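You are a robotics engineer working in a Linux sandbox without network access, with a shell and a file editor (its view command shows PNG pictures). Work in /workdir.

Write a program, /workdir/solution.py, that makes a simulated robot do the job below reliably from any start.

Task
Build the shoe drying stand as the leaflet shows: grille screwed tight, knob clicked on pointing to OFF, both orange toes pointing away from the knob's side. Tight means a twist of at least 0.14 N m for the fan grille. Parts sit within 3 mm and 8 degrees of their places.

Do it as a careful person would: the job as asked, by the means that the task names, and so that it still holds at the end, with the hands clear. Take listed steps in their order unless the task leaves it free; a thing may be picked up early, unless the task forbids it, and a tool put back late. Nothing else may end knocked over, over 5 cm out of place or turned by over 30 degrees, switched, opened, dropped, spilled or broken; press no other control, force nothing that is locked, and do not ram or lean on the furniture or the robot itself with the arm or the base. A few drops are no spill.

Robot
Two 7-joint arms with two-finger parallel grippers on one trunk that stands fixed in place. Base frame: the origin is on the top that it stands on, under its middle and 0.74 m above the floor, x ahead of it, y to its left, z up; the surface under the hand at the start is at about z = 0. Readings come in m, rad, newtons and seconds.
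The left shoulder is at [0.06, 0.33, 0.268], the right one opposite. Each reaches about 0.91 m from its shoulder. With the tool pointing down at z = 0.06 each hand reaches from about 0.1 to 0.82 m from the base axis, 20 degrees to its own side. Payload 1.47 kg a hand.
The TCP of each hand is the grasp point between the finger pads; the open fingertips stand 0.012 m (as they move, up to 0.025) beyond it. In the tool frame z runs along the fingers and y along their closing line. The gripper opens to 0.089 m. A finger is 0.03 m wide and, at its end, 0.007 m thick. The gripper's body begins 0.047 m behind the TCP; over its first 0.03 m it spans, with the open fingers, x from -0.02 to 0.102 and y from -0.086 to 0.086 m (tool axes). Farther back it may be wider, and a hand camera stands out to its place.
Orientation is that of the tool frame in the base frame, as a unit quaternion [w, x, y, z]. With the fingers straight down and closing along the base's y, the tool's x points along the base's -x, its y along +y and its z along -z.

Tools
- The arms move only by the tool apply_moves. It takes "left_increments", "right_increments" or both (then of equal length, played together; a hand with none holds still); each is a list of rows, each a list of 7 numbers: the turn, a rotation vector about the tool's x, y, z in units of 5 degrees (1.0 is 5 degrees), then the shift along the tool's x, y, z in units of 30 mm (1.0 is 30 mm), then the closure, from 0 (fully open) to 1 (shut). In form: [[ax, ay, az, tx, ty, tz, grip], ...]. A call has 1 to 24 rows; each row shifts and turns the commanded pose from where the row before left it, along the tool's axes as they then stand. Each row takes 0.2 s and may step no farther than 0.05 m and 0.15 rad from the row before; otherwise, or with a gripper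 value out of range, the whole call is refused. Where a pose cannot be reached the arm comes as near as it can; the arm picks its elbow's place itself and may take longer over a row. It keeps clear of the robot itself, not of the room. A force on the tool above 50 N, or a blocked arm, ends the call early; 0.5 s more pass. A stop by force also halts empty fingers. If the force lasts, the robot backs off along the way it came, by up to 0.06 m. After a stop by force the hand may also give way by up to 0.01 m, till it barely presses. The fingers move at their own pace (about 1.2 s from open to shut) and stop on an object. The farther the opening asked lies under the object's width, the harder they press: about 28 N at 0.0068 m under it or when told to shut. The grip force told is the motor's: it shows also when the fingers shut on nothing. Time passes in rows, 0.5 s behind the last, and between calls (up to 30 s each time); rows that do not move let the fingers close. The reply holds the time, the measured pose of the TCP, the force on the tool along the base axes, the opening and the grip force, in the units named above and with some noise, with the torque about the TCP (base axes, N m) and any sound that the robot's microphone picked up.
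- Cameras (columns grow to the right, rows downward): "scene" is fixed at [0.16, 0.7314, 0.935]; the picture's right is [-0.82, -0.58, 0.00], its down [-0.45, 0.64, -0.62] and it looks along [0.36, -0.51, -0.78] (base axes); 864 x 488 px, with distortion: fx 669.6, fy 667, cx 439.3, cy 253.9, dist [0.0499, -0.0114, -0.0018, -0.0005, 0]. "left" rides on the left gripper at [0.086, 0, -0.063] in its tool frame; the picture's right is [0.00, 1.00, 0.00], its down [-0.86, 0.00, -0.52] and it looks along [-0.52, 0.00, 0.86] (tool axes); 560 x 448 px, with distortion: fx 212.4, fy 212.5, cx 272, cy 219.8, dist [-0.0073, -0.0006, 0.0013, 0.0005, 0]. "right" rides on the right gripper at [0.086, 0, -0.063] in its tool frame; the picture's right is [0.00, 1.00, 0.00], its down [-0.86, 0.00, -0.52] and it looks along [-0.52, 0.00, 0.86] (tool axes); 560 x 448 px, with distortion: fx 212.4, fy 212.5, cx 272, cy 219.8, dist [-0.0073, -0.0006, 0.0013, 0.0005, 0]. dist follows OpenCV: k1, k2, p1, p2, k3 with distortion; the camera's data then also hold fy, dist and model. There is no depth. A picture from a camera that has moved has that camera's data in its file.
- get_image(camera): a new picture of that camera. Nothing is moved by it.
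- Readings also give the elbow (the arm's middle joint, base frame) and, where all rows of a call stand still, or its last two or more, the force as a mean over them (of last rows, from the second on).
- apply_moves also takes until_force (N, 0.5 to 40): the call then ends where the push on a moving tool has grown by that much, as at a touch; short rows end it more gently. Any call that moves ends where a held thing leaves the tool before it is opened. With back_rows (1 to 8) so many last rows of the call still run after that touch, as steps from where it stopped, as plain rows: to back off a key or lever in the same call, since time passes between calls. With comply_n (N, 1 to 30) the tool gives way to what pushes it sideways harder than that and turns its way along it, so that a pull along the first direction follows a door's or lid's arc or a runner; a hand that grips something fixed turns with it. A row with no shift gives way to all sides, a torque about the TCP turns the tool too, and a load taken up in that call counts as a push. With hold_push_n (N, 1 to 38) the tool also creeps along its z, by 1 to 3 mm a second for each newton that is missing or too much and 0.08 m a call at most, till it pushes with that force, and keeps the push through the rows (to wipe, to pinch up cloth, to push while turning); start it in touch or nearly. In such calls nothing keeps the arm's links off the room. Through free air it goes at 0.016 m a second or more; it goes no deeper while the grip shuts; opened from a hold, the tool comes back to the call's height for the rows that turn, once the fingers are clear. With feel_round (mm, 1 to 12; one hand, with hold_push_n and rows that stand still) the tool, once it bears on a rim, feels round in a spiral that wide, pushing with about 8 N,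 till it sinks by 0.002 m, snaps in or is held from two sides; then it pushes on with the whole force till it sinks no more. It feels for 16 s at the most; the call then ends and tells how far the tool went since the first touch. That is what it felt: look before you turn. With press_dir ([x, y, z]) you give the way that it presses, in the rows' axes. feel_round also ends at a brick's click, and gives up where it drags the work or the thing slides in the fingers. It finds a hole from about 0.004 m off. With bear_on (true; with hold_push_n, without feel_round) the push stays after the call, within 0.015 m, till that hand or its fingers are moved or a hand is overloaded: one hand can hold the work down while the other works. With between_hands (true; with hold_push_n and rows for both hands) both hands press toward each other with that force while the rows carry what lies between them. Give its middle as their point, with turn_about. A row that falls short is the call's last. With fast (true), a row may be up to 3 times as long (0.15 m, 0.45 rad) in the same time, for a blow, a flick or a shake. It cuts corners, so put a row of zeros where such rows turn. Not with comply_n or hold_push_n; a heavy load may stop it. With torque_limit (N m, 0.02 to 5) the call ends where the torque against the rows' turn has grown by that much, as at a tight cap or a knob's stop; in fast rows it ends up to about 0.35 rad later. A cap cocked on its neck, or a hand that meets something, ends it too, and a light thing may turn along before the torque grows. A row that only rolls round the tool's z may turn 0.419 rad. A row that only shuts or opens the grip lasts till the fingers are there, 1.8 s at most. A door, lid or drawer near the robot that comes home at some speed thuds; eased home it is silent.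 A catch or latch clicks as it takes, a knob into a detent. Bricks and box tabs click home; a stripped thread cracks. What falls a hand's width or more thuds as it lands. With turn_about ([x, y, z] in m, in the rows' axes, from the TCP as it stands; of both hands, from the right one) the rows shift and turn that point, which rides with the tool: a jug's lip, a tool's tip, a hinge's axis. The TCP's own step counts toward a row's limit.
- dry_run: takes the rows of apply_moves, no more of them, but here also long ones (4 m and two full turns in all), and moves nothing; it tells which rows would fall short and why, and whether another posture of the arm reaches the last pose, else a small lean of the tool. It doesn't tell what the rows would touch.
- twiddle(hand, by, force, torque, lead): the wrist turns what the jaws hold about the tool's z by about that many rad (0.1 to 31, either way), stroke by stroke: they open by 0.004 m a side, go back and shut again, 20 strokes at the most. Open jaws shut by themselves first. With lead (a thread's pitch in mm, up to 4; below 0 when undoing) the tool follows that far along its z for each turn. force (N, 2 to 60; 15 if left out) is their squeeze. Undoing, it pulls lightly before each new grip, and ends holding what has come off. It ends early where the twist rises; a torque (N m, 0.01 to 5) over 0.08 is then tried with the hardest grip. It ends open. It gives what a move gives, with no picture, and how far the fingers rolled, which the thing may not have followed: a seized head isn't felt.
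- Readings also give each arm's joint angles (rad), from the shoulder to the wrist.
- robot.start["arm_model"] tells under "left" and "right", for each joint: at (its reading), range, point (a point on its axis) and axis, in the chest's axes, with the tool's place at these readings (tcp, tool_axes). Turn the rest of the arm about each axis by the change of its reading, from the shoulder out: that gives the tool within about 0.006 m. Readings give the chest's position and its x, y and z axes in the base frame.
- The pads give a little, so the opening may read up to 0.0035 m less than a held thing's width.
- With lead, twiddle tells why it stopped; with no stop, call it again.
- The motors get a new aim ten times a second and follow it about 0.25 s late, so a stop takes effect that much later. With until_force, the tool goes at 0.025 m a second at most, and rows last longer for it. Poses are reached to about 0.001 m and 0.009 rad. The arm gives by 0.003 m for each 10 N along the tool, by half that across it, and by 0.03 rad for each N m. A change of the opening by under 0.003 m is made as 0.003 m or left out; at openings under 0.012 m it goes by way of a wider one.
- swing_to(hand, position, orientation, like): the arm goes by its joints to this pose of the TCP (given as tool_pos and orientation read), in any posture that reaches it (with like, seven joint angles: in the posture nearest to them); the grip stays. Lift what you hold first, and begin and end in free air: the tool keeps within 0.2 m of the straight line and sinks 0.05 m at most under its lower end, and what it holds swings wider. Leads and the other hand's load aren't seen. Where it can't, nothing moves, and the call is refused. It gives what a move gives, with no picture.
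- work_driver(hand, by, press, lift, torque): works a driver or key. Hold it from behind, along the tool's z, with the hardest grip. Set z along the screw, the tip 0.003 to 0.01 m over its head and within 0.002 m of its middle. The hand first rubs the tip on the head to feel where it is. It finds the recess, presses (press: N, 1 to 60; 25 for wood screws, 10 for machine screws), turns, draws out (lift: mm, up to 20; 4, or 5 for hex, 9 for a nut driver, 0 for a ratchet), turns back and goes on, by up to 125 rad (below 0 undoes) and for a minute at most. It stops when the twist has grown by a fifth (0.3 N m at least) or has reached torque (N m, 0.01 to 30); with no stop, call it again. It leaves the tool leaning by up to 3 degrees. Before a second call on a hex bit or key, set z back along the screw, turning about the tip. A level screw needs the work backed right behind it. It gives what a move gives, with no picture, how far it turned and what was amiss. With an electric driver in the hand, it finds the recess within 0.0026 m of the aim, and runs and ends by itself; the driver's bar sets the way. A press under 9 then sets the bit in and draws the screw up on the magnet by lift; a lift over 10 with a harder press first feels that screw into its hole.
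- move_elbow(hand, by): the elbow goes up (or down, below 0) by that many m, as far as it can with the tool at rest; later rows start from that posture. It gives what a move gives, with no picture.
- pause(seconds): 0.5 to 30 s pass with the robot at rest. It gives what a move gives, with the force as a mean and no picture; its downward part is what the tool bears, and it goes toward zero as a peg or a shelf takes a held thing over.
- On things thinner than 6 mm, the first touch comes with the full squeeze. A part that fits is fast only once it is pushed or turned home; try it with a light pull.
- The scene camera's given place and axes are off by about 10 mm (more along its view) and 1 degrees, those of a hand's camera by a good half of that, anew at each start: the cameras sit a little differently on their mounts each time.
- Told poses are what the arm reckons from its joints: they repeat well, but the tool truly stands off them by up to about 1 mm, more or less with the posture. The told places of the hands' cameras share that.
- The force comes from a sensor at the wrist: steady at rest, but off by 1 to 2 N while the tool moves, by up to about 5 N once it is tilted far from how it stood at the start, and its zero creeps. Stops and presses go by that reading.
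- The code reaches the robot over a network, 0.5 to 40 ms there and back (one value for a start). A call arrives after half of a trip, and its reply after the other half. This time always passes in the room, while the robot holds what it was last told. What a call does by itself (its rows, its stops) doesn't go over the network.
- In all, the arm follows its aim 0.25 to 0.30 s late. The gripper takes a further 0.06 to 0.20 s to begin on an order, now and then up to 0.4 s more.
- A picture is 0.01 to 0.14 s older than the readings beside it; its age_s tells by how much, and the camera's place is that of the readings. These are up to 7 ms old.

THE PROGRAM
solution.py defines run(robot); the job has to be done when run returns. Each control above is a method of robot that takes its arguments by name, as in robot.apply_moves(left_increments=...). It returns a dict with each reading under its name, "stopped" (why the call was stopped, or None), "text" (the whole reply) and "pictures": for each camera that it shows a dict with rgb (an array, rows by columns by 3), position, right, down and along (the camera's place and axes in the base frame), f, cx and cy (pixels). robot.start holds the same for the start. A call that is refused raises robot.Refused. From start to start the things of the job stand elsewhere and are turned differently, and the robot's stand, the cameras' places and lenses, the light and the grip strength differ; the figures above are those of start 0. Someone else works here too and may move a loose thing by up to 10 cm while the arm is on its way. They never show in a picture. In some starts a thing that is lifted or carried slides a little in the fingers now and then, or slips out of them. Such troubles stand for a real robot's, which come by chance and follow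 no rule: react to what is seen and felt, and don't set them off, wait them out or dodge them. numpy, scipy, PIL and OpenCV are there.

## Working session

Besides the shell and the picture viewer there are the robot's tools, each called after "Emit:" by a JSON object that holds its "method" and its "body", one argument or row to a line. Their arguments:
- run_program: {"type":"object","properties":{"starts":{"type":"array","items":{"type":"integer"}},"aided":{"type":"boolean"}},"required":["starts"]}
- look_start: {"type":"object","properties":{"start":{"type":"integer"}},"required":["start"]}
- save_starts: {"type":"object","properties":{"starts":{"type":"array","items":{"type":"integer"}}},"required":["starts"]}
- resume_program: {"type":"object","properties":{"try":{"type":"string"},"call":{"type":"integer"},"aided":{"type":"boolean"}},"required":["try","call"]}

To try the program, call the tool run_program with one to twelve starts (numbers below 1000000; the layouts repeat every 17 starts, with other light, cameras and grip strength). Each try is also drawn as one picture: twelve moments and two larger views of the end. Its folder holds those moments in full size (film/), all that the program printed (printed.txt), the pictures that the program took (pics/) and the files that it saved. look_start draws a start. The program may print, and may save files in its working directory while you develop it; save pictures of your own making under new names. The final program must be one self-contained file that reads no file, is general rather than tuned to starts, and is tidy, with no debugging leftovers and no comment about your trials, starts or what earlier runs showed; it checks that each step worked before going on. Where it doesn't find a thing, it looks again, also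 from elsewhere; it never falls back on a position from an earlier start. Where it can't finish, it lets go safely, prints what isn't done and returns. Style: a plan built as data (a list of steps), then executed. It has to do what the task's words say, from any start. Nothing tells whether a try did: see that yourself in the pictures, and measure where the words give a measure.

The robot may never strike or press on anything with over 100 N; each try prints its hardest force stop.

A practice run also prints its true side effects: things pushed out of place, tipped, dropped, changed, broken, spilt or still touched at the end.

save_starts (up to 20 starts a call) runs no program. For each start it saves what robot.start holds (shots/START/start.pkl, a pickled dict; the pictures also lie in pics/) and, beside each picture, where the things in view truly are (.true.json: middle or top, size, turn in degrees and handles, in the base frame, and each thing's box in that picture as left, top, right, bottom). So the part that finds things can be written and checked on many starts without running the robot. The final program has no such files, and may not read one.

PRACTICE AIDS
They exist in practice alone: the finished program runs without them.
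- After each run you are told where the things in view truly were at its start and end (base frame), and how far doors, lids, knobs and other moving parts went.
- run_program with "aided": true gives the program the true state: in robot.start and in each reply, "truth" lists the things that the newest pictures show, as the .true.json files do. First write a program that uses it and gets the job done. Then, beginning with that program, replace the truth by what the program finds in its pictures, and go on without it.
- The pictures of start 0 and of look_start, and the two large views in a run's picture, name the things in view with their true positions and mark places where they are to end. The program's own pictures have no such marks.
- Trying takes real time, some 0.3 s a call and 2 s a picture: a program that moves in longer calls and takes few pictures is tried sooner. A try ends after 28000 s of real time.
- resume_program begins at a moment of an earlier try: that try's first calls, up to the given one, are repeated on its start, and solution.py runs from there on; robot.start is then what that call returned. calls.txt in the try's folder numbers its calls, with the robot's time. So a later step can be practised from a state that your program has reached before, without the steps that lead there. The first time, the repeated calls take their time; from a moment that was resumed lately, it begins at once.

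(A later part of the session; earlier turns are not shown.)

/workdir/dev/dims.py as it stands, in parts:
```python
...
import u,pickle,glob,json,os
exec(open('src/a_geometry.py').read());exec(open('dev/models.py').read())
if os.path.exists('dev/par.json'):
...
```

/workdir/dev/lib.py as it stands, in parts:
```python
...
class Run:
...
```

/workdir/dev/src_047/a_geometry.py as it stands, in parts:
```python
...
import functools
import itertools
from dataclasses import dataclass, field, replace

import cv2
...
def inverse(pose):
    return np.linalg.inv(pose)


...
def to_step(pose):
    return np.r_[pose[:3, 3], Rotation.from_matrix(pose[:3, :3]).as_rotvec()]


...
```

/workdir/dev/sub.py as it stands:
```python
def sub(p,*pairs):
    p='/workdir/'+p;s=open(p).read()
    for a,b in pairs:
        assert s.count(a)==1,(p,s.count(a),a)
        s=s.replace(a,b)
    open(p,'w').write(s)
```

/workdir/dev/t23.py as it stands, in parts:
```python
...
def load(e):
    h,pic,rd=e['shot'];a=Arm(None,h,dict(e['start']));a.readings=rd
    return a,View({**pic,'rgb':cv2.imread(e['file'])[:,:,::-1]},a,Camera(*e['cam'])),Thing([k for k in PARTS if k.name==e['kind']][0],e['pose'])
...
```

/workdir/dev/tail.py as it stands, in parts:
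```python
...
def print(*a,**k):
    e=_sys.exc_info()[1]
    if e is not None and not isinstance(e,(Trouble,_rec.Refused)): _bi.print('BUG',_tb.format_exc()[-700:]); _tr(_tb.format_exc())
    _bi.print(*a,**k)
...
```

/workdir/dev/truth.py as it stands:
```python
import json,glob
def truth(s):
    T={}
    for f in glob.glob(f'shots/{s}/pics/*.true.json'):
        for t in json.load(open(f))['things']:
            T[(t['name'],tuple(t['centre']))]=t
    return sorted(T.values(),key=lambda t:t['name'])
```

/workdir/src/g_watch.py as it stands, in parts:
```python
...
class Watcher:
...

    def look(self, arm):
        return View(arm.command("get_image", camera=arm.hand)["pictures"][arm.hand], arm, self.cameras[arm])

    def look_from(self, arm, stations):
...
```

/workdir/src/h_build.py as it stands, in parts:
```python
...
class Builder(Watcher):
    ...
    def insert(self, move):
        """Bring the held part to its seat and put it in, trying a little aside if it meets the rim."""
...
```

```bash
cd /workdir/dev; python - <<'EOF'
from lib import *
F=pickle.load(open('fingers.pkl','rb'))
S=np.array([1e3,1e3,1e3,57.3,57.3,57.3])
rows=[]
for f in F:
    R=Run(f['d']);ps=[p for p in range(1,15) if R.shots[p-1][0]==f['h']]
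    age=np.mean([R.shots[p-1][1]['age_s'] for p in ps])
    e=to_step(f['mount']@f['learnt']@inverse(f['mount']@f['true']))*S
    rows.append((age,*e,f['sup']))
rows=np.array(rows)
print(np.corrcoef(rows.T)[0])
for lo,hi in (0,.04),(.04,.07),(.07,.1),(.1,.2):
    m=(rows[:,0]>=lo)&(rows[:,0]<hi);print(lo,m.sum(),rows[m].mean(0),rows[m].std(0))
EOF
```

```text
[ 1.    0.1  -0.09 -0.14 -0.11 -0.08  0.17 -0.24]
0 60 [ 0.03 -0.02  0.4  -0.83  0.04  0.    0.02  0.62] [0.   0.46 0.53 0.56 0.06 0.08 0.08 0.05]
0.04 8 [ 0.04  0.26  0.34 -0.93  0.04 -0.04  0.03  0.62] [0.   0.33 0.21 0.63 0.03 0.06 0.07 0.05]
0.07 9 [ 0.09  0.13  0.11 -0.77  0.01 -0.03  0.08  0.61] [0.01 0.44 0.66 0.41 0.09 0.06 0.04 0.05]
0.1 13 [ 0.12  0.08  0.37 -1.18  0.03 -0.01  0.05  0.59] [0.01 0.42 0.49 0.72 0.05 0.07 0.14 0.04]
```

```bash
cd /workdir; python - <<'EOF'
import sys;sys.path.insert(0,'dev')
from sub import sub
sub('src/a_geometry.py',('import itertools\n','import itertools\nimport time\n'))
sub('src/g_watch.py',('''    def look(self, arm):
''','''    def look(self, arm):
        time.sleep(0.25)        # a picture is a little older than its readings, so the arm has to be at rest
'''))
EOF
cat dev/tail.py | head -80; dev/build.sh
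```

```text
import pickle as _pk, time as _time, traceback as _tb
_run = run
_T = []
def _tr(*a): _T.append(' '.join(str(x) for x in a))
_NAMES={'base':'drying stand base','long duct':'long air duct','short duct':'short air duct','nozzle':'shoe nozzle','paddle':'glove paddle','filter':'odor filter','knob':'timer knob','grille':'fan grille','fan wheel':'fan wheel'}
class _Rec:
    def __init__(s, robot): s.r=robot; s.start=robot.start; s.Refused=robot.Refused; s.log=[]; s.truth=[]; s.pics=0
    def strip(s,r):
        r=dict(r); r['pictures']={c:{k:v for k,v in p.items() if k!='rgb'} for c,p in r.get('pictures',{}).items()}; return r
    def __getattr__(s, name):
        f=getattr(s.r,name)
        def call(**kw):
            try: r=f(**kw)
            except s.r.Refused as e: s.log.append((name,kw,str(e))); _tr('  REFUSED',name,e); raise
            s.log.append((name,kw,s.strip(r)))
            if name=='get_image': s.truth=r.get('truth',[]); s.pics+=1
            h=kw.get('hand') or ('left' if 'left_increments' in kw else 'right')
            opts={k:v for k,v in kw.items() if not k.endswith('increments') and k not in('hand','position','orientation','like')}
            extra=[l[:130].replace('the force on the tool changed by as much as was asked; the commanded pose now','force').split(' lies ')[0].split('hand): ')[-1].replace('tool went since the first touch','went').split('; the comm')[0] for l in r['text'].split('\n') if l and not l.startswith(('clock','left_','right_','chest','truth','left joints','right joints','every row','hardest press','stops so far'))]
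            if name=='dry_run':
                if extra: _tr('    dry',*extra[:1])
            elif name!='get_image' and (extra or set(opts)-{'until_force'}) and (extra or opts.get('hold_push_n')!=1):
                _tr(f"    #{len(s.log)} {h[0]} {opts} z={r[h+'_tool_pos'][2]} F={r[h+'_ft_force']} M={r[h+'_torque']} w={r[h+'_opening']}",*extra)
            return r
        return call
def _err(th):
    c=[t for t in _rec.truth if t['name']==_NAMES.get(th.kind.name)]
    if not c: return ''
    P=apply(th.pose,np.vstack(th.kind.shape.solids)); L=np.vstack(th.kind.shape.solids); m=apply(th.pose,(L.min(0)+L.max(0))/2)
    t=min(c,key=lambda t:np.linalg.norm(np.array(t['centre'])-m))
    return f"err={((m-t['centre'])*1000).round(1)} yaw={round(wrap(heading(th.pose)-t['yaw'],th.kind.period),1) if th.kind.period else 0} tilt={t.get('tilt')}"
def _hook(cls,name,before=None,after=None):
    f=getattr(cls,name)
    def g(s,*a,**k):
        if before: before(s,*a)
        r=f(s,*a,**k)
        if after: after(s,r,*a)
        return r
    setattr(cls,name,g)
_support=support
def support(thing,views,blockers,*a):
    r=_support(thing,views,blockers,*a); import sys
    c=sys._getframe(1).f_code.co_name; c=sys._getframe(2).f_code.co_name if c=='<listcomp>' else c
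    if c=='refit' and (r[0]>.33 or r[1]<50 or thing.pose[2,3]>.04): pass
    elif c in('refit','carry') : _tr(f"      {c} {thing.kind.name} p{_rec.pics} n{len(views)} {r[0]:.2f}/{r[1]}",_err(thing))
    return r
_hook(Builder,'take',lambda s,h,*a:_tr(f"TAKE #{len(_rec.log)} t={h.arm.readings['clock']} {h.thing.kind.name} {h.arm.hand} {h.arm.polar(h.tool).round(2)} cost {h.cost:.1f}"),lambda s,r,h,*a:_tr('    held',f"p{_rec.pics} w={h.arm.opening}",_err(h.thing),'grip',(h.grip[:3,3]*1000).round(1)))
_hook(Builder,'regauge',lambda s,v:_G.append(s.hold.grip),lambda s,r,v:_tr(f"    regauge p{_rec.pics} sup={_support(s.hold.thing,[v],[])[0]:.2f}",'SLID %s'%np.round(to_step(s.hold.grip@inverse(_G[-1]))*[1e3,1e3,1e3,57,57,57],1) if s.hold.grip is not _G[-1] else '',_err(s.hold.thing)))
_G=[]
_hook(Builder,'insert',lambda s,m:_tr(f"  INSERT {m.seat.name} {m.hold.arm.polar(m.tool).round(2)} home z={m.tool[2,3]:.4f}"))
_hook(Builder,'set_down',lambda s,m:_tr(f"  SETDOWN {m.hold.arm.polar(m.tool).round(2)}"))
_hook(Watcher,'gauge',None,lambda s,r,p,seat,v:_tr(f"    gauge {seat.name} p{_rec.pics} {r*1000:.1f} sup={_support(p,v,s.scene.known(p))[0]:.2f}",_err(p)))
_hook(Watcher,'look_at',lambda s,p,*a:_tr('LOOK AT',np.round(p,2)))
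_hook(Arm,'swing',lambda s,p:_tr('  SWING',s.hand,s.joints),lambda s,r,p:_tr('     ->',s.joints,s.here.round(2)))
_hook(Builder,'press',lambda s,p,seat:_tr('  PRESS',seat.name))
_hook(Builder,'nudge',lambda s,m:_tr(f'NUDGE #{len(_rec.log)}',m.hold.thing.kind.name,m.hold.arm.hand,m.hold.arm.polar(m.hold.tool).round(2),(m.goal-m.hold.thing.pose)[:2,3].round(3)))
_hook(Watcher,'survey',lambda s:_tr('SURVEY'))
_init=Trouble.__init__
def _i(s,*a): _tr('!!! TROUBLE',f'#{len(_rec.log)} p{_rec.pics}',*a); _init(s,*a)
Trouble.__init__=_i
_B=[]
import builtins as _bi, sys as _sys
def print(*a,**k):
    e=_sys.exc_info()[1]
    if e is not None and not isinstance(e,(Trouble,_rec.Refused)): _bi.print('BUG',_tb.format_exc()[-700:]); _tr(_tb.format_exc())
    _bi.print(*a,**k)
_hook(Builder,'__init__',lambda s,r:_B.append(s))
def _check(robot):
    T=robot.get_image(camera='scene')['truth']; b=[t for t in T if t['name']==_NAMES['base']][0]
    B=shift(*b['centre'][:2])@turn('z',b['yaw']); out=[]; worst=0; wy=0
    for seat in SEATS:
        L=np.vstack(seat.kind.shape.solids); m=np.array(seat.place)*MM+(L.min(0)+L.max(0))/2
        c=[t for t in T if t['name']==_NAMES[seat.kind.name]]
        if not c: out.append(seat.name+' unseen'); continue
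        t=min(c,key=lambda t:np.linalg.norm(apply(inverse(B),t['centre'])-m)); e=(apply(inverse(B),t['centre'])-m)*1000
        y=wrap(t['yaw']-b['yaw'],seat.kind.period) if seat.kind.period else 0
        worst=max(worst,np.linalg.norm(e)); wy=max(wy,abs(y),t.get('tilt') or 0)
        if np.linalg.norm(e)>2.2 or abs(y)>3 or (t.get('tilt') or 0)>2: out.append(f"{seat.name} {e.round(1)} yaw {y:.0f} tilt {t.get('tilt')}")
2448 solution.py
```

Emit:
{"method": "run_program", "body": {
  "starts": [147,110,113,115,152,153],
  "aided": true
}}

```text
start 147: the program ran to its end; ended at 1016 s after 620 calls; force stops 0; side effects: none; picture: runs/048_start147/film.png
truly, at the start (base frame, m): drying stand base middle [0.752, -0.074, 0.039], turned -2.0 degrees; long air duct middle [0.533, 0.141, 0.048], turned -39.0 degrees; long air duct middle [0.788, -0.252, 0.048], turned 156.0 degrees; long air duct middle [0.458, 0.142, 0.048], turned -54.0 degrees; long air duct middle [0.315, -0.299, 0.048], turned -63.0 degrees; short air duct middle [0.344, 0.168, 0.036], turned 113.0 degrees; shoe nozzle middle [0.583, 0.067, 0.029], turned 65.0 degrees; glove paddle middle [0.499, 0.314, 0.04], turned 83.0 degrees; short air duct middle [0.718, -0.232, 0.036], turned 26.0 degrees; shoe nozzle middle [0.348, -0.028, 0.029], turned 35.0 degrees; glove paddle middle [0.624, -0.352, 0.04], turned 35.0 degrees; fan wheel middle [0.59, 0.258, 0.017], turned -67.0 degrees; odor filter middle [0.313, -0.157, 0.023], turned -173.0 degrees; fan grille middle [0.45, -0.047, 0.011], turned -23.0 degrees; timer knob middle [0.618, -0.233, 0.009], turned 124.0 degrees
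truly, at the end (base frame, m): drying stand base middle [0.569, -0.108, 0.039], turned -8.0 degrees; long air duct middle [0.514, -0.053, 0.1], turned -8.0 degrees; long air duct middle [0.636, -0.072, 0.1], turned 171.0 degrees; long air duct middle [0.434, -0.129, 0.1], turned -9.0 degrees; long air duct middle [0.691, -0.167, 0.1], turned -98.0 degrees; short air duct middle [0.513, -0.053, 0.168], turned 172.0 degrees; glove paddle middle [0.691, -0.168, 0.172], turned -8.0 degrees; short air duct middle [0.636, -0.072, 0.168], turned 81.0 degrees; shoe nozzle middle [0.638, -0.058, 0.216], turned -9.0 degrees; glove paddle middle [0.433, -0.129, 0.172], turned -9.0 degrees; fan wheel middle [0.564, -0.14, 0.069], turned -86.0 degrees; odor filter middle [0.492, -0.133, 0.075], turned 172.0 degrees; fan grille middle [0.564, -0.14, 0.082], turned -73.0 degrees; timer knob middle [0.631, -0.163, 0.061], turned -10.0 degrees
The stand is built.
CHECK worst 2.6 mm 2 deg; paddle [-0.8 -2.4 -0. ] yaw 0 tilt 0
elbow 0.38 t=1016 cpu 52s calls 619 pics 109

start 110: the program ran to its end; ended at 989 s after 602 calls; force stops 0; side effects: none; picture: runs/048_start110/film.png
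truly, at the start (base frame, m): drying stand base middle [0.647, 0.006, 0.039], turned -91.0 degrees; long air duct middle [0.422, 0.136, 0.048], turned -129.0 degrees; long air duct middle [0.719, -0.23, 0.048], turned -179.0 degrees; long air duct middle [0.828, -0.001, 0.048], turned 100.0 degrees; long air duct middle [0.659, -0.283, 0.048], turned 93.0 degrees; short air duct middle [0.703, 0.365, 0.036], turned -42.0 degrees; shoe nozzle middle [0.571, 0.237, 0.029], turned -37.0 degrees; glove paddle middle [0.762, 0.211, 0.04], turned 86.0 degrees; short air duct middle [0.524, -0.296, 0.036], turned 175.0 degrees; shoe nozzle middle [0.776, -0.366, 0.029], turned -132.0 degrees; glove paddle middle [0.497, -0.055, 0.04], turned -75.0 degrees; fan wheel middle [0.352, 0.121, 0.017], turned -24.0 degrees; odor filter middle [0.446, -0.139, 0.023], turned -131.0 degrees; fan grille middle [0.474, 0.05, 0.011], turned 61.0 degrees; timer knob middle [0.613, -0.223, 0.009], turned 142.0 degrees
truly, at the end (base frame, m): drying stand base middle [0.589, 0.007, 0.039], turned -89.0 degrees; long air duct middle [0.547, 0.136, 0.1], turned -89.0 degrees; long air duct middle [0.635, -0.055, 0.1], turned -179.0 degrees; long air duct middle [0.634, 0.07, 0.1], turned -179.0 degrees; long air duct middle [0.55, -0.124, 0.1], turned 91.0 degrees; short air duct middle [0.634, 0.07, 0.168], turned 1.0 degrees; shoe nozzle middle [0.648, 0.071, 0.216], turned -89.0 degrees; glove paddle middle [0.55, -0.124, 0.172], turned 91.0 degrees; short air duct middle [0.635, -0.055, 0.168], turned -179.0 degrees; shoe nozzle middle [0.649, -0.055, 0.216], turned -89.0 degrees; glove paddle middle [0.546, 0.136, 0.172], turned -89.0 degrees; fan wheel middle [0.556, 0.006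, 0.069], turned -159.0 degrees; odor filter middle [0.552, 0.078, 0.076], turned -89.0 degrees; fan grille middle [0.557, 0.007, 0.082], turned 67.0 degrees; timer knob middle [0.545, -0.064, 0.061], turned -88.0 degrees
The stand is built.
CHECK worst 1.7 mm 1 deg
elbow 0.35 t=988 cpu 45s calls 601 pics 104

start 113: the program ran to its end; ended at 1185 s after 688 calls; force stops 0; side effects: none; picture: runs/048_start113/film.png
truly, at the start (base frame, m): drying stand base middle [0.752, -0.074, 0.039], turned -2.0 degrees; long air duct middle [0.533, 0.141, 0.048], turned -39.0 degrees; long air duct middle [0.788, -0.252, 0.048], turned 156.0 degrees; long air duct middle [0.458, 0.142, 0.048], turned -54.0 degrees; long air duct middle [0.315, -0.299, 0.048], turned -63.0 degrees; short air duct middle [0.344, 0.168, 0.036], turned 113.0 degrees; shoe nozzle middle [0.583, 0.067, 0.029], turned 65.0 degrees; glove paddle middle [0.499, 0.314, 0.04], turned 83.0 degrees; short air duct middle [0.718, -0.232, 0.036], turned 26.0 degrees; shoe nozzle middle [0.348, -0.028, 0.029], turned 35.0 degrees; glove paddle middle [0.624, -0.352, 0.04], turned 35.0 degrees; fan wheel middle [0.59, 0.258, 0.017], turned -67.0 degrees; odor filter middle [0.313, -0.157, 0.023], turned -173.0 degrees; fan grille middle [0.45, -0.047, 0.011], turned -23.0 degrees; timer knob middle [0.618, -0.233, 0.009], turned 124.0 degrees; leaflet middle [0.795, 0.339, 0.133], turned -90.0 degrees
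truly, at the end (base frame, m): drying stand base middle [0.558, -0.086, 0.039], turned -10.0 degrees; long air duct middle [0.505, -0.029, 0.1], turned -10.0 degrees; long air duct middle [0.423, -0.102, 0.1], turned 171.0 degrees; long air duct middle [0.627, -0.051, 0.1], turned -100.0 degrees; long air duct middle [0.678, -0.148, 0.1], turned -10.0 degrees; short air duct middle [0.504, -0.029, 0.168], turned 170.0 degrees; shoe nozzle middle [0.506, -0.015, 0.216], turned -10.0 degrees; glove paddle middle [0.678, -0.149, 0.172], turned -10.0 degrees; short air duct middle [0.627, -0.051, 0.168], turned 170.0 degrees; shoe nozzle middle [0.629, -0.036, 0.216], turned -10.0 degrees; glove paddle middle [0.423, -0.103, 0.172], turned -9.0 degrees; fan wheel middle [0.552, -0.117, 0.069], turned -120.0 degrees; odor filter middle [0.481, -0.108, 0.075], turned 170.0 degrees; fan grille middle [0.552, -0.117, 0.082], turned -30.0 degrees; timer knob middle [0.619, -0.142, 0.061], turned -10.0 degrees
Trouble at 'put the long ducts on the base': the long duct slipped out
Trouble at 'put the long ducts on the base': the right arm stopped in row 2 (right hand): the force on the tool changed by as much as was asked
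The stand is built.
CHECK worst 1.7 mm 1 deg
elbow 0.38 t=1185 cpu 91s calls 687 pics 128

start 115: the program ran to its end; ended at 1119 s after 674 calls; force stops 0; side effects: none; picture: runs/048_start115/film.png
truly, at the start (base frame, m): drying stand base middle [0.683, -0.03, 0.039], turned -92.0 degrees; long air duct middle [0.853, 0.047, 0.048], turned -122.0 degrees; long air duct middle [0.847, -0.116, 0.048], turned -86.0 degrees; long air duct middle [0.584, 0.355, 0.048], turned 66.0 degrees; long air duct middle [0.844, -0.195, 0.048], turned 136.0 degrees; short air duct middle [0.523, 0.075, 0.036], turned 23.0 degrees; shoe nozzle middle [0.735, 0.375, 0.029], turned -170.0 degrees; glove paddle middle [0.717, 0.229, 0.04], turned -79.0 degrees; short air duct middle [0.918, -0.173, 0.036], turned -106.0 degrees; shoe nozzle middle [0.703, -0.36, 0.029], turned 170.0 degrees; glove paddle middle [0.623, -0.488, 0.04], turned -117.0 degrees; fan wheel middle [0.637, 0.275, 0.017], turned -61.0 degrees; odor filter middle [0.702, -0.262, 0.023], turned 106.0 degrees; fan grille middle [0.542, -0.008, 0.011], turned 160.0 degrees; timer knob middle [0.571, -0.253, 0.009], turned -57.0 degrees
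truly, at the end (base frame, m): drying stand base middle [0.579, -0.001, 0.039], turned -98.0 degrees; long air duct middle [0.521, -0.124, 0.1], turned 172.0 degrees; long air duct middle [0.615, -0.069, 0.1], turned -98.0 degrees; long air duct middle [0.633, 0.055, 0.1], turned 82.0 degrees; long air duct middle [0.557, 0.134, 0.1], turned 172.0 degrees; short air duct middle [0.632, 0.055, 0.168], turned 172.0 degrees; shoe nozzle middle [0.646, 0.053, 0.216], turned -98.0 degrees; glove paddle middle [0.556, 0.134, 0.172], turned -98.0 degrees; short air duct middle [0.615, -0.069, 0.168], turned -98.0 degrees; shoe nozzle middle [0.629, -0.071, 0.216], turned -98.0 degrees; glove paddle middle [0.52, -0.125, 0.172], turned -98.0 degrees; fan wheel middle [0.546, 0.004, 0.069], turned -20.0 degrees; odor filter middle [0.553, 0.075, 0.075], turned 82.0 degrees; fan grille middle [0.547, 0.004, 0.082], turned 112.0 degrees; timer knob middle [0.524, -0.064, 0.061], turned -98.0 degrees
Trouble at 'put the nozzles on the short ducts, toes away from the knob's side': the nozzle is not where it was
The stand is built.
CHECK worst 1.6 mm 0 deg
elbow 0.27 t=1119 cpu 96s calls 673 pics 120

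start 152: the program ran to its end; ended at 1044 s after 644 calls; force stops 0; side effects: none; picture: runs/048_start152/film.png
truly, at the start (base frame, m): drying stand base middle [0.695, 0.06, 0.039], turned -90.0 degrees; long air duct middle [0.549, 0.146, 0.048], turned -49.0 degrees; long air duct middle [0.555, -0.22, 0.048], turned 64.0 degrees; long air duct middle [0.67, 0.303, 0.048], turned 46.0 degrees; long air duct middle [0.893, -0.075, 0.048], turned -24.0 degrees; short air duct middle [0.602, 0.441, 0.036], turned 3.0 degrees; shoe nozzle middle [0.672, 0.451, 0.029], turned 29.0 degrees; glove paddle middle [0.769, 0.348, 0.04], turned 0.0 degrees; short air duct middle [0.746, -0.229, 0.036], turned 42.0 degrees; shoe nozzle middle [0.614, -0.331, 0.029], turned 135.0 degrees; glove paddle middle [0.872, -0.185, 0.04], turned 104.0 degrees; fan wheel middle [0.406, 0.14, 0.017], turned -95.0 degrees; odor filter middle [0.789, 0.273, 0.023], turned -122.0 degrees; fan grille middle [0.556, -0.142, 0.011], turned 70.0 degrees; timer knob middle [0.572, 0.046, 0.009], turned 58.0 degrees
truly, at the end (base frame, m): drying stand base middle [0.579, 0.098, 0.039], turned -90.0 degrees; long air duct middle [0.538, 0.228, 0.1], turned 1.0 degrees; long air duct middle [0.625, 0.036, 0.1], turned 90.0 degrees; long air duct middle [0.624, 0.161, 0.1], turned 0.0 degrees; long air duct middle [0.539, -0.032, 0.1], turned 0.0 degrees; short air duct middle [0.624, 0.161, 0.168], turned 1.0 degrees; shoe nozzle middle [0.639, 0.037, 0.216], turned -90.0 degrees; glove paddle middle [0.538, 0.228, 0.172], turned -89.0 degrees; short air duct middle [0.625, 0.036, 0.168], turned 0.0 degrees; shoe nozzle middle [0.638, 0.161, 0.216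], turned -89.0 degrees; glove paddle middle [0.539, -0.032, 0.172], turned 90.0 degrees; fan wheel middle [0.547, 0.099, 0.069], turned -67.0 degrees; odor filter middle [0.542, 0.17, 0.075], turned -90.0 degrees; fan grille middle [0.547, 0.098, 0.082], turned 69.0 degrees; timer knob middle [0.534, 0.028, 0.061], turned -90.0 degrees
The stand is built.
CHECK worst 1.6 mm 1 deg
elbow 0.29 t=1044 cpu 48s calls 643 pics 113

start 153: the program ran to its end; ended at 785 s after 484 calls; force stops 0; side effects: none; picture: runs/048_start153/film.png
truly, at the start (base frame, m): drying stand base middle [0.504, 0.044, 0.039], turned -97.0 degrees; long air duct middle [0.301, 0.311, 0.048], turned 38.0 degrees; long air duct middle [0.218, -0.067, 0.048], turned 143.0 degrees; long air duct middle [0.503, 0.373, 0.048], turned -61.0 degrees; long air duct middle [0.246, -0.208, 0.048], turned 141.0 degrees; short air duct middle [0.447, 0.265, 0.036], turned 178.0 degrees; shoe nozzle middle [0.363, 0.02, 0.029], turned 158.0 degrees; glove paddle middle [0.584, 0.39, 0.04], turned -71.0 degrees; short air duct middle [0.448, -0.169, 0.036], turned -86.0 degrees; shoe nozzle middle [0.466, -0.321, 0.029], turned 21.0 degrees; glove paddle middle [0.334, -0.183, 0.04], turned -9.0 degrees; fan wheel middle [0.412, 0.41, 0.017], turned 48.0 degrees; odor filter middle [0.347, -0.09, 0.023], turned 68.0 degrees; fan grille middle [0.166, 0.112, 0.011], turned 49.0 degrees; timer knob middle [0.312, 0.119, 0.009], turned 160.0 degrees
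truly, at the end (base frame, m): drying stand base middle [0.504, 0.045, 0.039], turned -97.0 degrees; long air duct middle [0.557, 0.101, 0.1], turned -7.0 degrees; long air duct middle [0.448, -0.08, 0.1], turned 83.0 degrees; long air duct middle [0.48, 0.178, 0.1], turned -97.0 degrees; long air duct middle [0.542, -0.022, 0.1], turned 83.0 degrees; short air duct middle [0.542, -0.023, 0.168], turned 83.0 degrees; shoe nozzle middle [0.571, 0.099, 0.216], turned -97.0 degrees; glove paddle middle [0.479, 0.178, 0.172], turned -97.0 degrees; short air duct middle [0.557, 0.101, 0.168], turned -7.0 degrees; shoe nozzle middle [0.556, -0.025, 0.216], turned -97.0 degrees; glove paddle middle [0.448, -0.08, 0.172], turned 83.0 degrees; fan wheel middle [0.472, 0.048, 0.069], turned -4.0 degrees; odor filter middle [0.477, 0.12, 0.075], turned 83.0 degrees; fan grille middle [0.472, 0.048, 0.082], turned 96.0 degrees; timer knob middle [0.451, -0.02, 0.061], turned -97.0 degrees
The stand is built.
CHECK worst 1.5 mm 1 deg
elbow 0.44 t=785 cpu 29s calls 483 pics 86
```

```bash
cd /workdir; for d in runs/048*; do echo $d $(grep -h "gauge grille\|gauge knob\|gauge fan" $d/trace.txt | awk '{for(i=1;i<=NF;i++) if($i ~ /^p[0-9]+$/) printf "%s:%s ", $2,$(i+1)}') feel=$(grep -c feel_round $d/trace.txt) push12=$(grep -c "'hold_push_n': 12" $d/trace.txt); done; for d in runs/029_start11[035] runs/047_start14[689]; do echo $d $(grep -h "gauge grille\|gauge knob\|gauge fan" $d/trace.txt | awk '{for(i=1;i<=NF;i++) if($i ~ /^p[0-9]+$/) printf "%s:%s ", $2,$(i+1)}') feel=$(grep -c feel_round $d/trace.txt) push12=$(grep -c "'hold_push_n': 12" $d/trace.txt); done; awk '/TROUBLE/{f=1} f' runs/048_start113/trace.txt | cut -c1-230 | head -50
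```

```text
runs/048_start110 fan:2.2 grille:5.7 grille:0.4 knob:2.1 knob:1.2 knob:1.4 feel=1 push12=4
runs/048_start113 fan:1.0 grille:6.1 grille:-0.3 knob:1.0 knob:0.3 feel=0 push12=1
runs/048_start115 fan:0.6 grille:5.2 grille:0.3 knob:1.1 knob:-0.4 feel=0 push12=0
runs/048_start147 fan:1.9 grille:5.0 grille:-0.4 knob:0.6 knob:-0.2 feel=1 push12=1
runs/048_start152 fan:0.8 grille:4.7 grille:0.0 knob:1.8 knob:1.4 knob:-0.1 feel=0 push12=0
runs/048_start153 fan:0.5 grille:5.0 grille:-0.5 knob:1.5 knob:0.2 knob:0.6 feel=0 push12=1
runs/029_start110 fan:1.1 grille:5.1 grille:0.6 knob:2.1 knob:0.0 feel=1 push12=2
runs/029_start113 fan:1.5 grille:6.3 grille:1.0 knob:2.2 knob:1.2 feel=0 push12=4
runs/029_start115 fan:1.6 grille:6.7 grille:1.6 knob:2.8 knob:3.3 feel=1 push12=2
runs/047_start146 fan:1.2 grille:6.0 grille:0.7 knob:2.3 knob:1.2 feel=1 push12=1
runs/047_start148 fan:1.4 grille:5.6 grille:0.3 knob:1.5 knob:0.7 feel=0 push12=1
runs/047_start149 fan:2.0 grille:6.2 grille:1.4 knob:1.8 knob:1.1 feel=0 push12=0
!!! TROUBLE #362 p67 the long duct slipped out
LOOK AT [ 0.63 -0.05  0.17]
TAKE #372 t=654.2 long duct right [ 0.26  6.62  0.08 -0.   -0.   20.9 ] cost 0.1
    held p73 w=0.0339 err=[ 1.4 -0.5  0.4] yaw=-0.1 tilt=0 grip [-0.2  0.1 81.7]
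  INSERT rear long duct [  0.63  25.95   0.13   0.16  -0.01 -36.06] home z=0.1337
    regauge p74 sup=0.59 SLID [-0.3  0.   1.6  0.  -0.7  0. ] err=[ 2.3 -1.4  1.2] yaw=-0.1 tilt=0
    #387 r {'until_force': 6} z=0.1687 F=[-0.6, -0.2, 1.1] M=[0.04, -0.11, 0.01] w=0.0339 force
!!! TROUBLE #387 p74 the right arm stopped in row 2 (right hand): the force on the tool changed by as much as was asked
  SETDOWN [  0.64  49.13   0.08  -0.07  -0.63 -19.13]
    regauge p75 sup=0.79 SLID [-0.4  0.  -1.1  0.   0.2 -0. ] err=[ 2.3 -0.6  0.1] yaw=-0.2 tilt=1
    #394 r {'until_force': 3} z=0.0817 F=[-0.3, 0.1, 1.0] M=[0.02, -0.01, 0.01] w=0.0339 force
TAKE #397 t=701.3 long duct right [  0.64  49.11   0.08  -0.     0.   -19.71] cost 0.0
    held p78 w=0.0339 err=[ 2.  -0.1  0.4] yaw=0.3 tilt=0 grip [ 0.3  0.2 82. ]
  INSERT front long duct [ 0.65 16.23  0.13 -0.27  0.39 63.71] home z=0.1340
    regauge p79 sup=0.60  err=[ 0.8 -1.   1. ] yaw=-0.3 tilt=0
    #414 r {'hold_push_n': 14, 'comply_n': 2} z=0.134 F=[-2.2, 0.3, 13.3] M=[-0.2, -0.21, 0.03] w=0.0339
    gauge front long duct p80 -0.1 sup=0.86 err=[ 1.5 -1.4  0.3] yaw=-0.3 tilt=0
TAKE #418 t=727.3 long duct left [  0.62 -36.84   0.09  -4.5    8.93  26.77] cost 0.7
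  SWING left [0.003, -0.052, 0.166, 1.663, 0.009, 1.529, 0.501]
     -> [0.002, -0.051, 0.166, 1.662, 0.01, 1.529, 0.501] [  0.46 -10.05   0.38  -0.11  -0.04  29.16]
      refit base p81 n1 0.17/97 err=[-0.3 -1.2  0. ] yaw=-0.3 tilt=0
    held p81 w=0.0339 err=[-1.1 -0.6 -1. ] yaw=-0.2 tilt=81 grip [68.  -0.  12.4]
  SETDOWN [  0.43 -23.15   0.03   0.2    1.68  -6.85]
    regauge p82 sup=0.85 SLID [-0.2  0.  -2.8 -0.   0.1 -0. ] err=[-0.8 -0.1  0.5] yaw=-0.2 tilt=90
    #438 l {'until_force': 3} z=0.0296 F=[1.2, 0.2, 1.1] M=[-0.04, 0.07, 0.02] w=0.0339 force
LOOK AT [0.47 0.15 0.02]
TAKE #449 t=781.6 long duct left [  0.42 -23.04   0.04  -4.85 -39.7   -6.97] cost 2.8
    held p87 w=0.0339 err=[ 0.2 -0.4  0.1] yaw=0.1 tilt=90 grip [42.4  0.  69.6]
  SETDOWN [  0.48 -22.19   0.08 -18.88  46.3   22.19]
    regauge p88 sup=0.67 SLID [ 3.1 -0.   4.   0.  -4.5  0. ] err=[-0.9 -0.4  0. ] yaw=0.4 tilt=2
    #464 l {'until_force': 3} z=0.0825 F=[1.0, 0.0, 1.4] M=[-0.07, 0.05, 0.03] w=0.0339 force
LOOK AT [0.47 0.15 0.05]
TAKE #475 t=835.9 long duct left [  0.46 -23.18   0.08  -0.    -0.    23.89] cost 0.0
    held p94 w=0.0339 err=[-0.1 -0.9  0.4] yaw=0.1 tilt=0 grip [-0.3  0.1 82.6]
  INSERT rear long duct [  0.69 -33.95   0.13  -0.    -0.    23.72] home z=0.1346
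    regauge p95 sup=0.59 SLID [ 0.  -0.   5.9 -0.  -0.3  0. ] err=[-0.2 -1.1  1. ] yaw=-0.4 tilt=0
    #493 l {'hold_push_n': 14, 'comply_n': 2} z=0.1385 F=[0.1, 1.4, 12.3] M=[0.15, 0.03, 0.04] w=0.0339
    gauge rear long duct p96 0.7 sup=0.75 err=[ 0.1 -0.3  1.1] yaw=0.6 tilt=0
TAKE #497 t=878.1 short duct left [  0.33 -29.75   0.06  -0.     0.   -36.6 ] cost 0.0
    held p98 w=0.0339 err=[ 0.3 -1.  -0.1] yaw=-0.2 tilt=0 grip [ 0.1  0.  57. ]
  INSERT short duct [  0.57 -39.03   0.19  -0.05  -0.1   28.82] home z=0.1890
    regauge p99 sup=0.64  err=[ 0.8 -1.5  1.1] yaw=-0.2 tilt=0
    #514 l {'hold_push_n': 14, 'comply_n': 2} z=0.1893 F=[-0.8, 1.5, 14.0] M=[0.06, 0.16, 0.02] w=0.0339
    gauge short duct p100 1.0 sup=0.84 err=[ 0.2 -1.   0.9] yaw=0.4 tilt=0
TAKE #518 t=905.0 short duct right [  0.67   8.42   0.06  -0.     0.   -70.97] cost 0.3
  SWING right [-0.965, -0.112, 1.068, 1.658, 0.093, 1.534, -1.183]
     -> [0.105, -0.049, 0.066, 1.66, 0.002, 1.529, -1.11] [ 0.46 10.    0.38 -0.05 -0.15 63.42]
    held p102 w=0.0339 err=[ 0.9 -3.5 -0.1] yaw=-0.4 tilt=0 grip [-0.1 -0.  57.7]
  INSERT short duct [ 0.63 26.11  0.19 -0.1   0.24 53.89] home z=0.1897
    regauge p103 sup=0.67  err=[ 0.9 -0.5  0.7] yaw=0.0 tilt=0
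```

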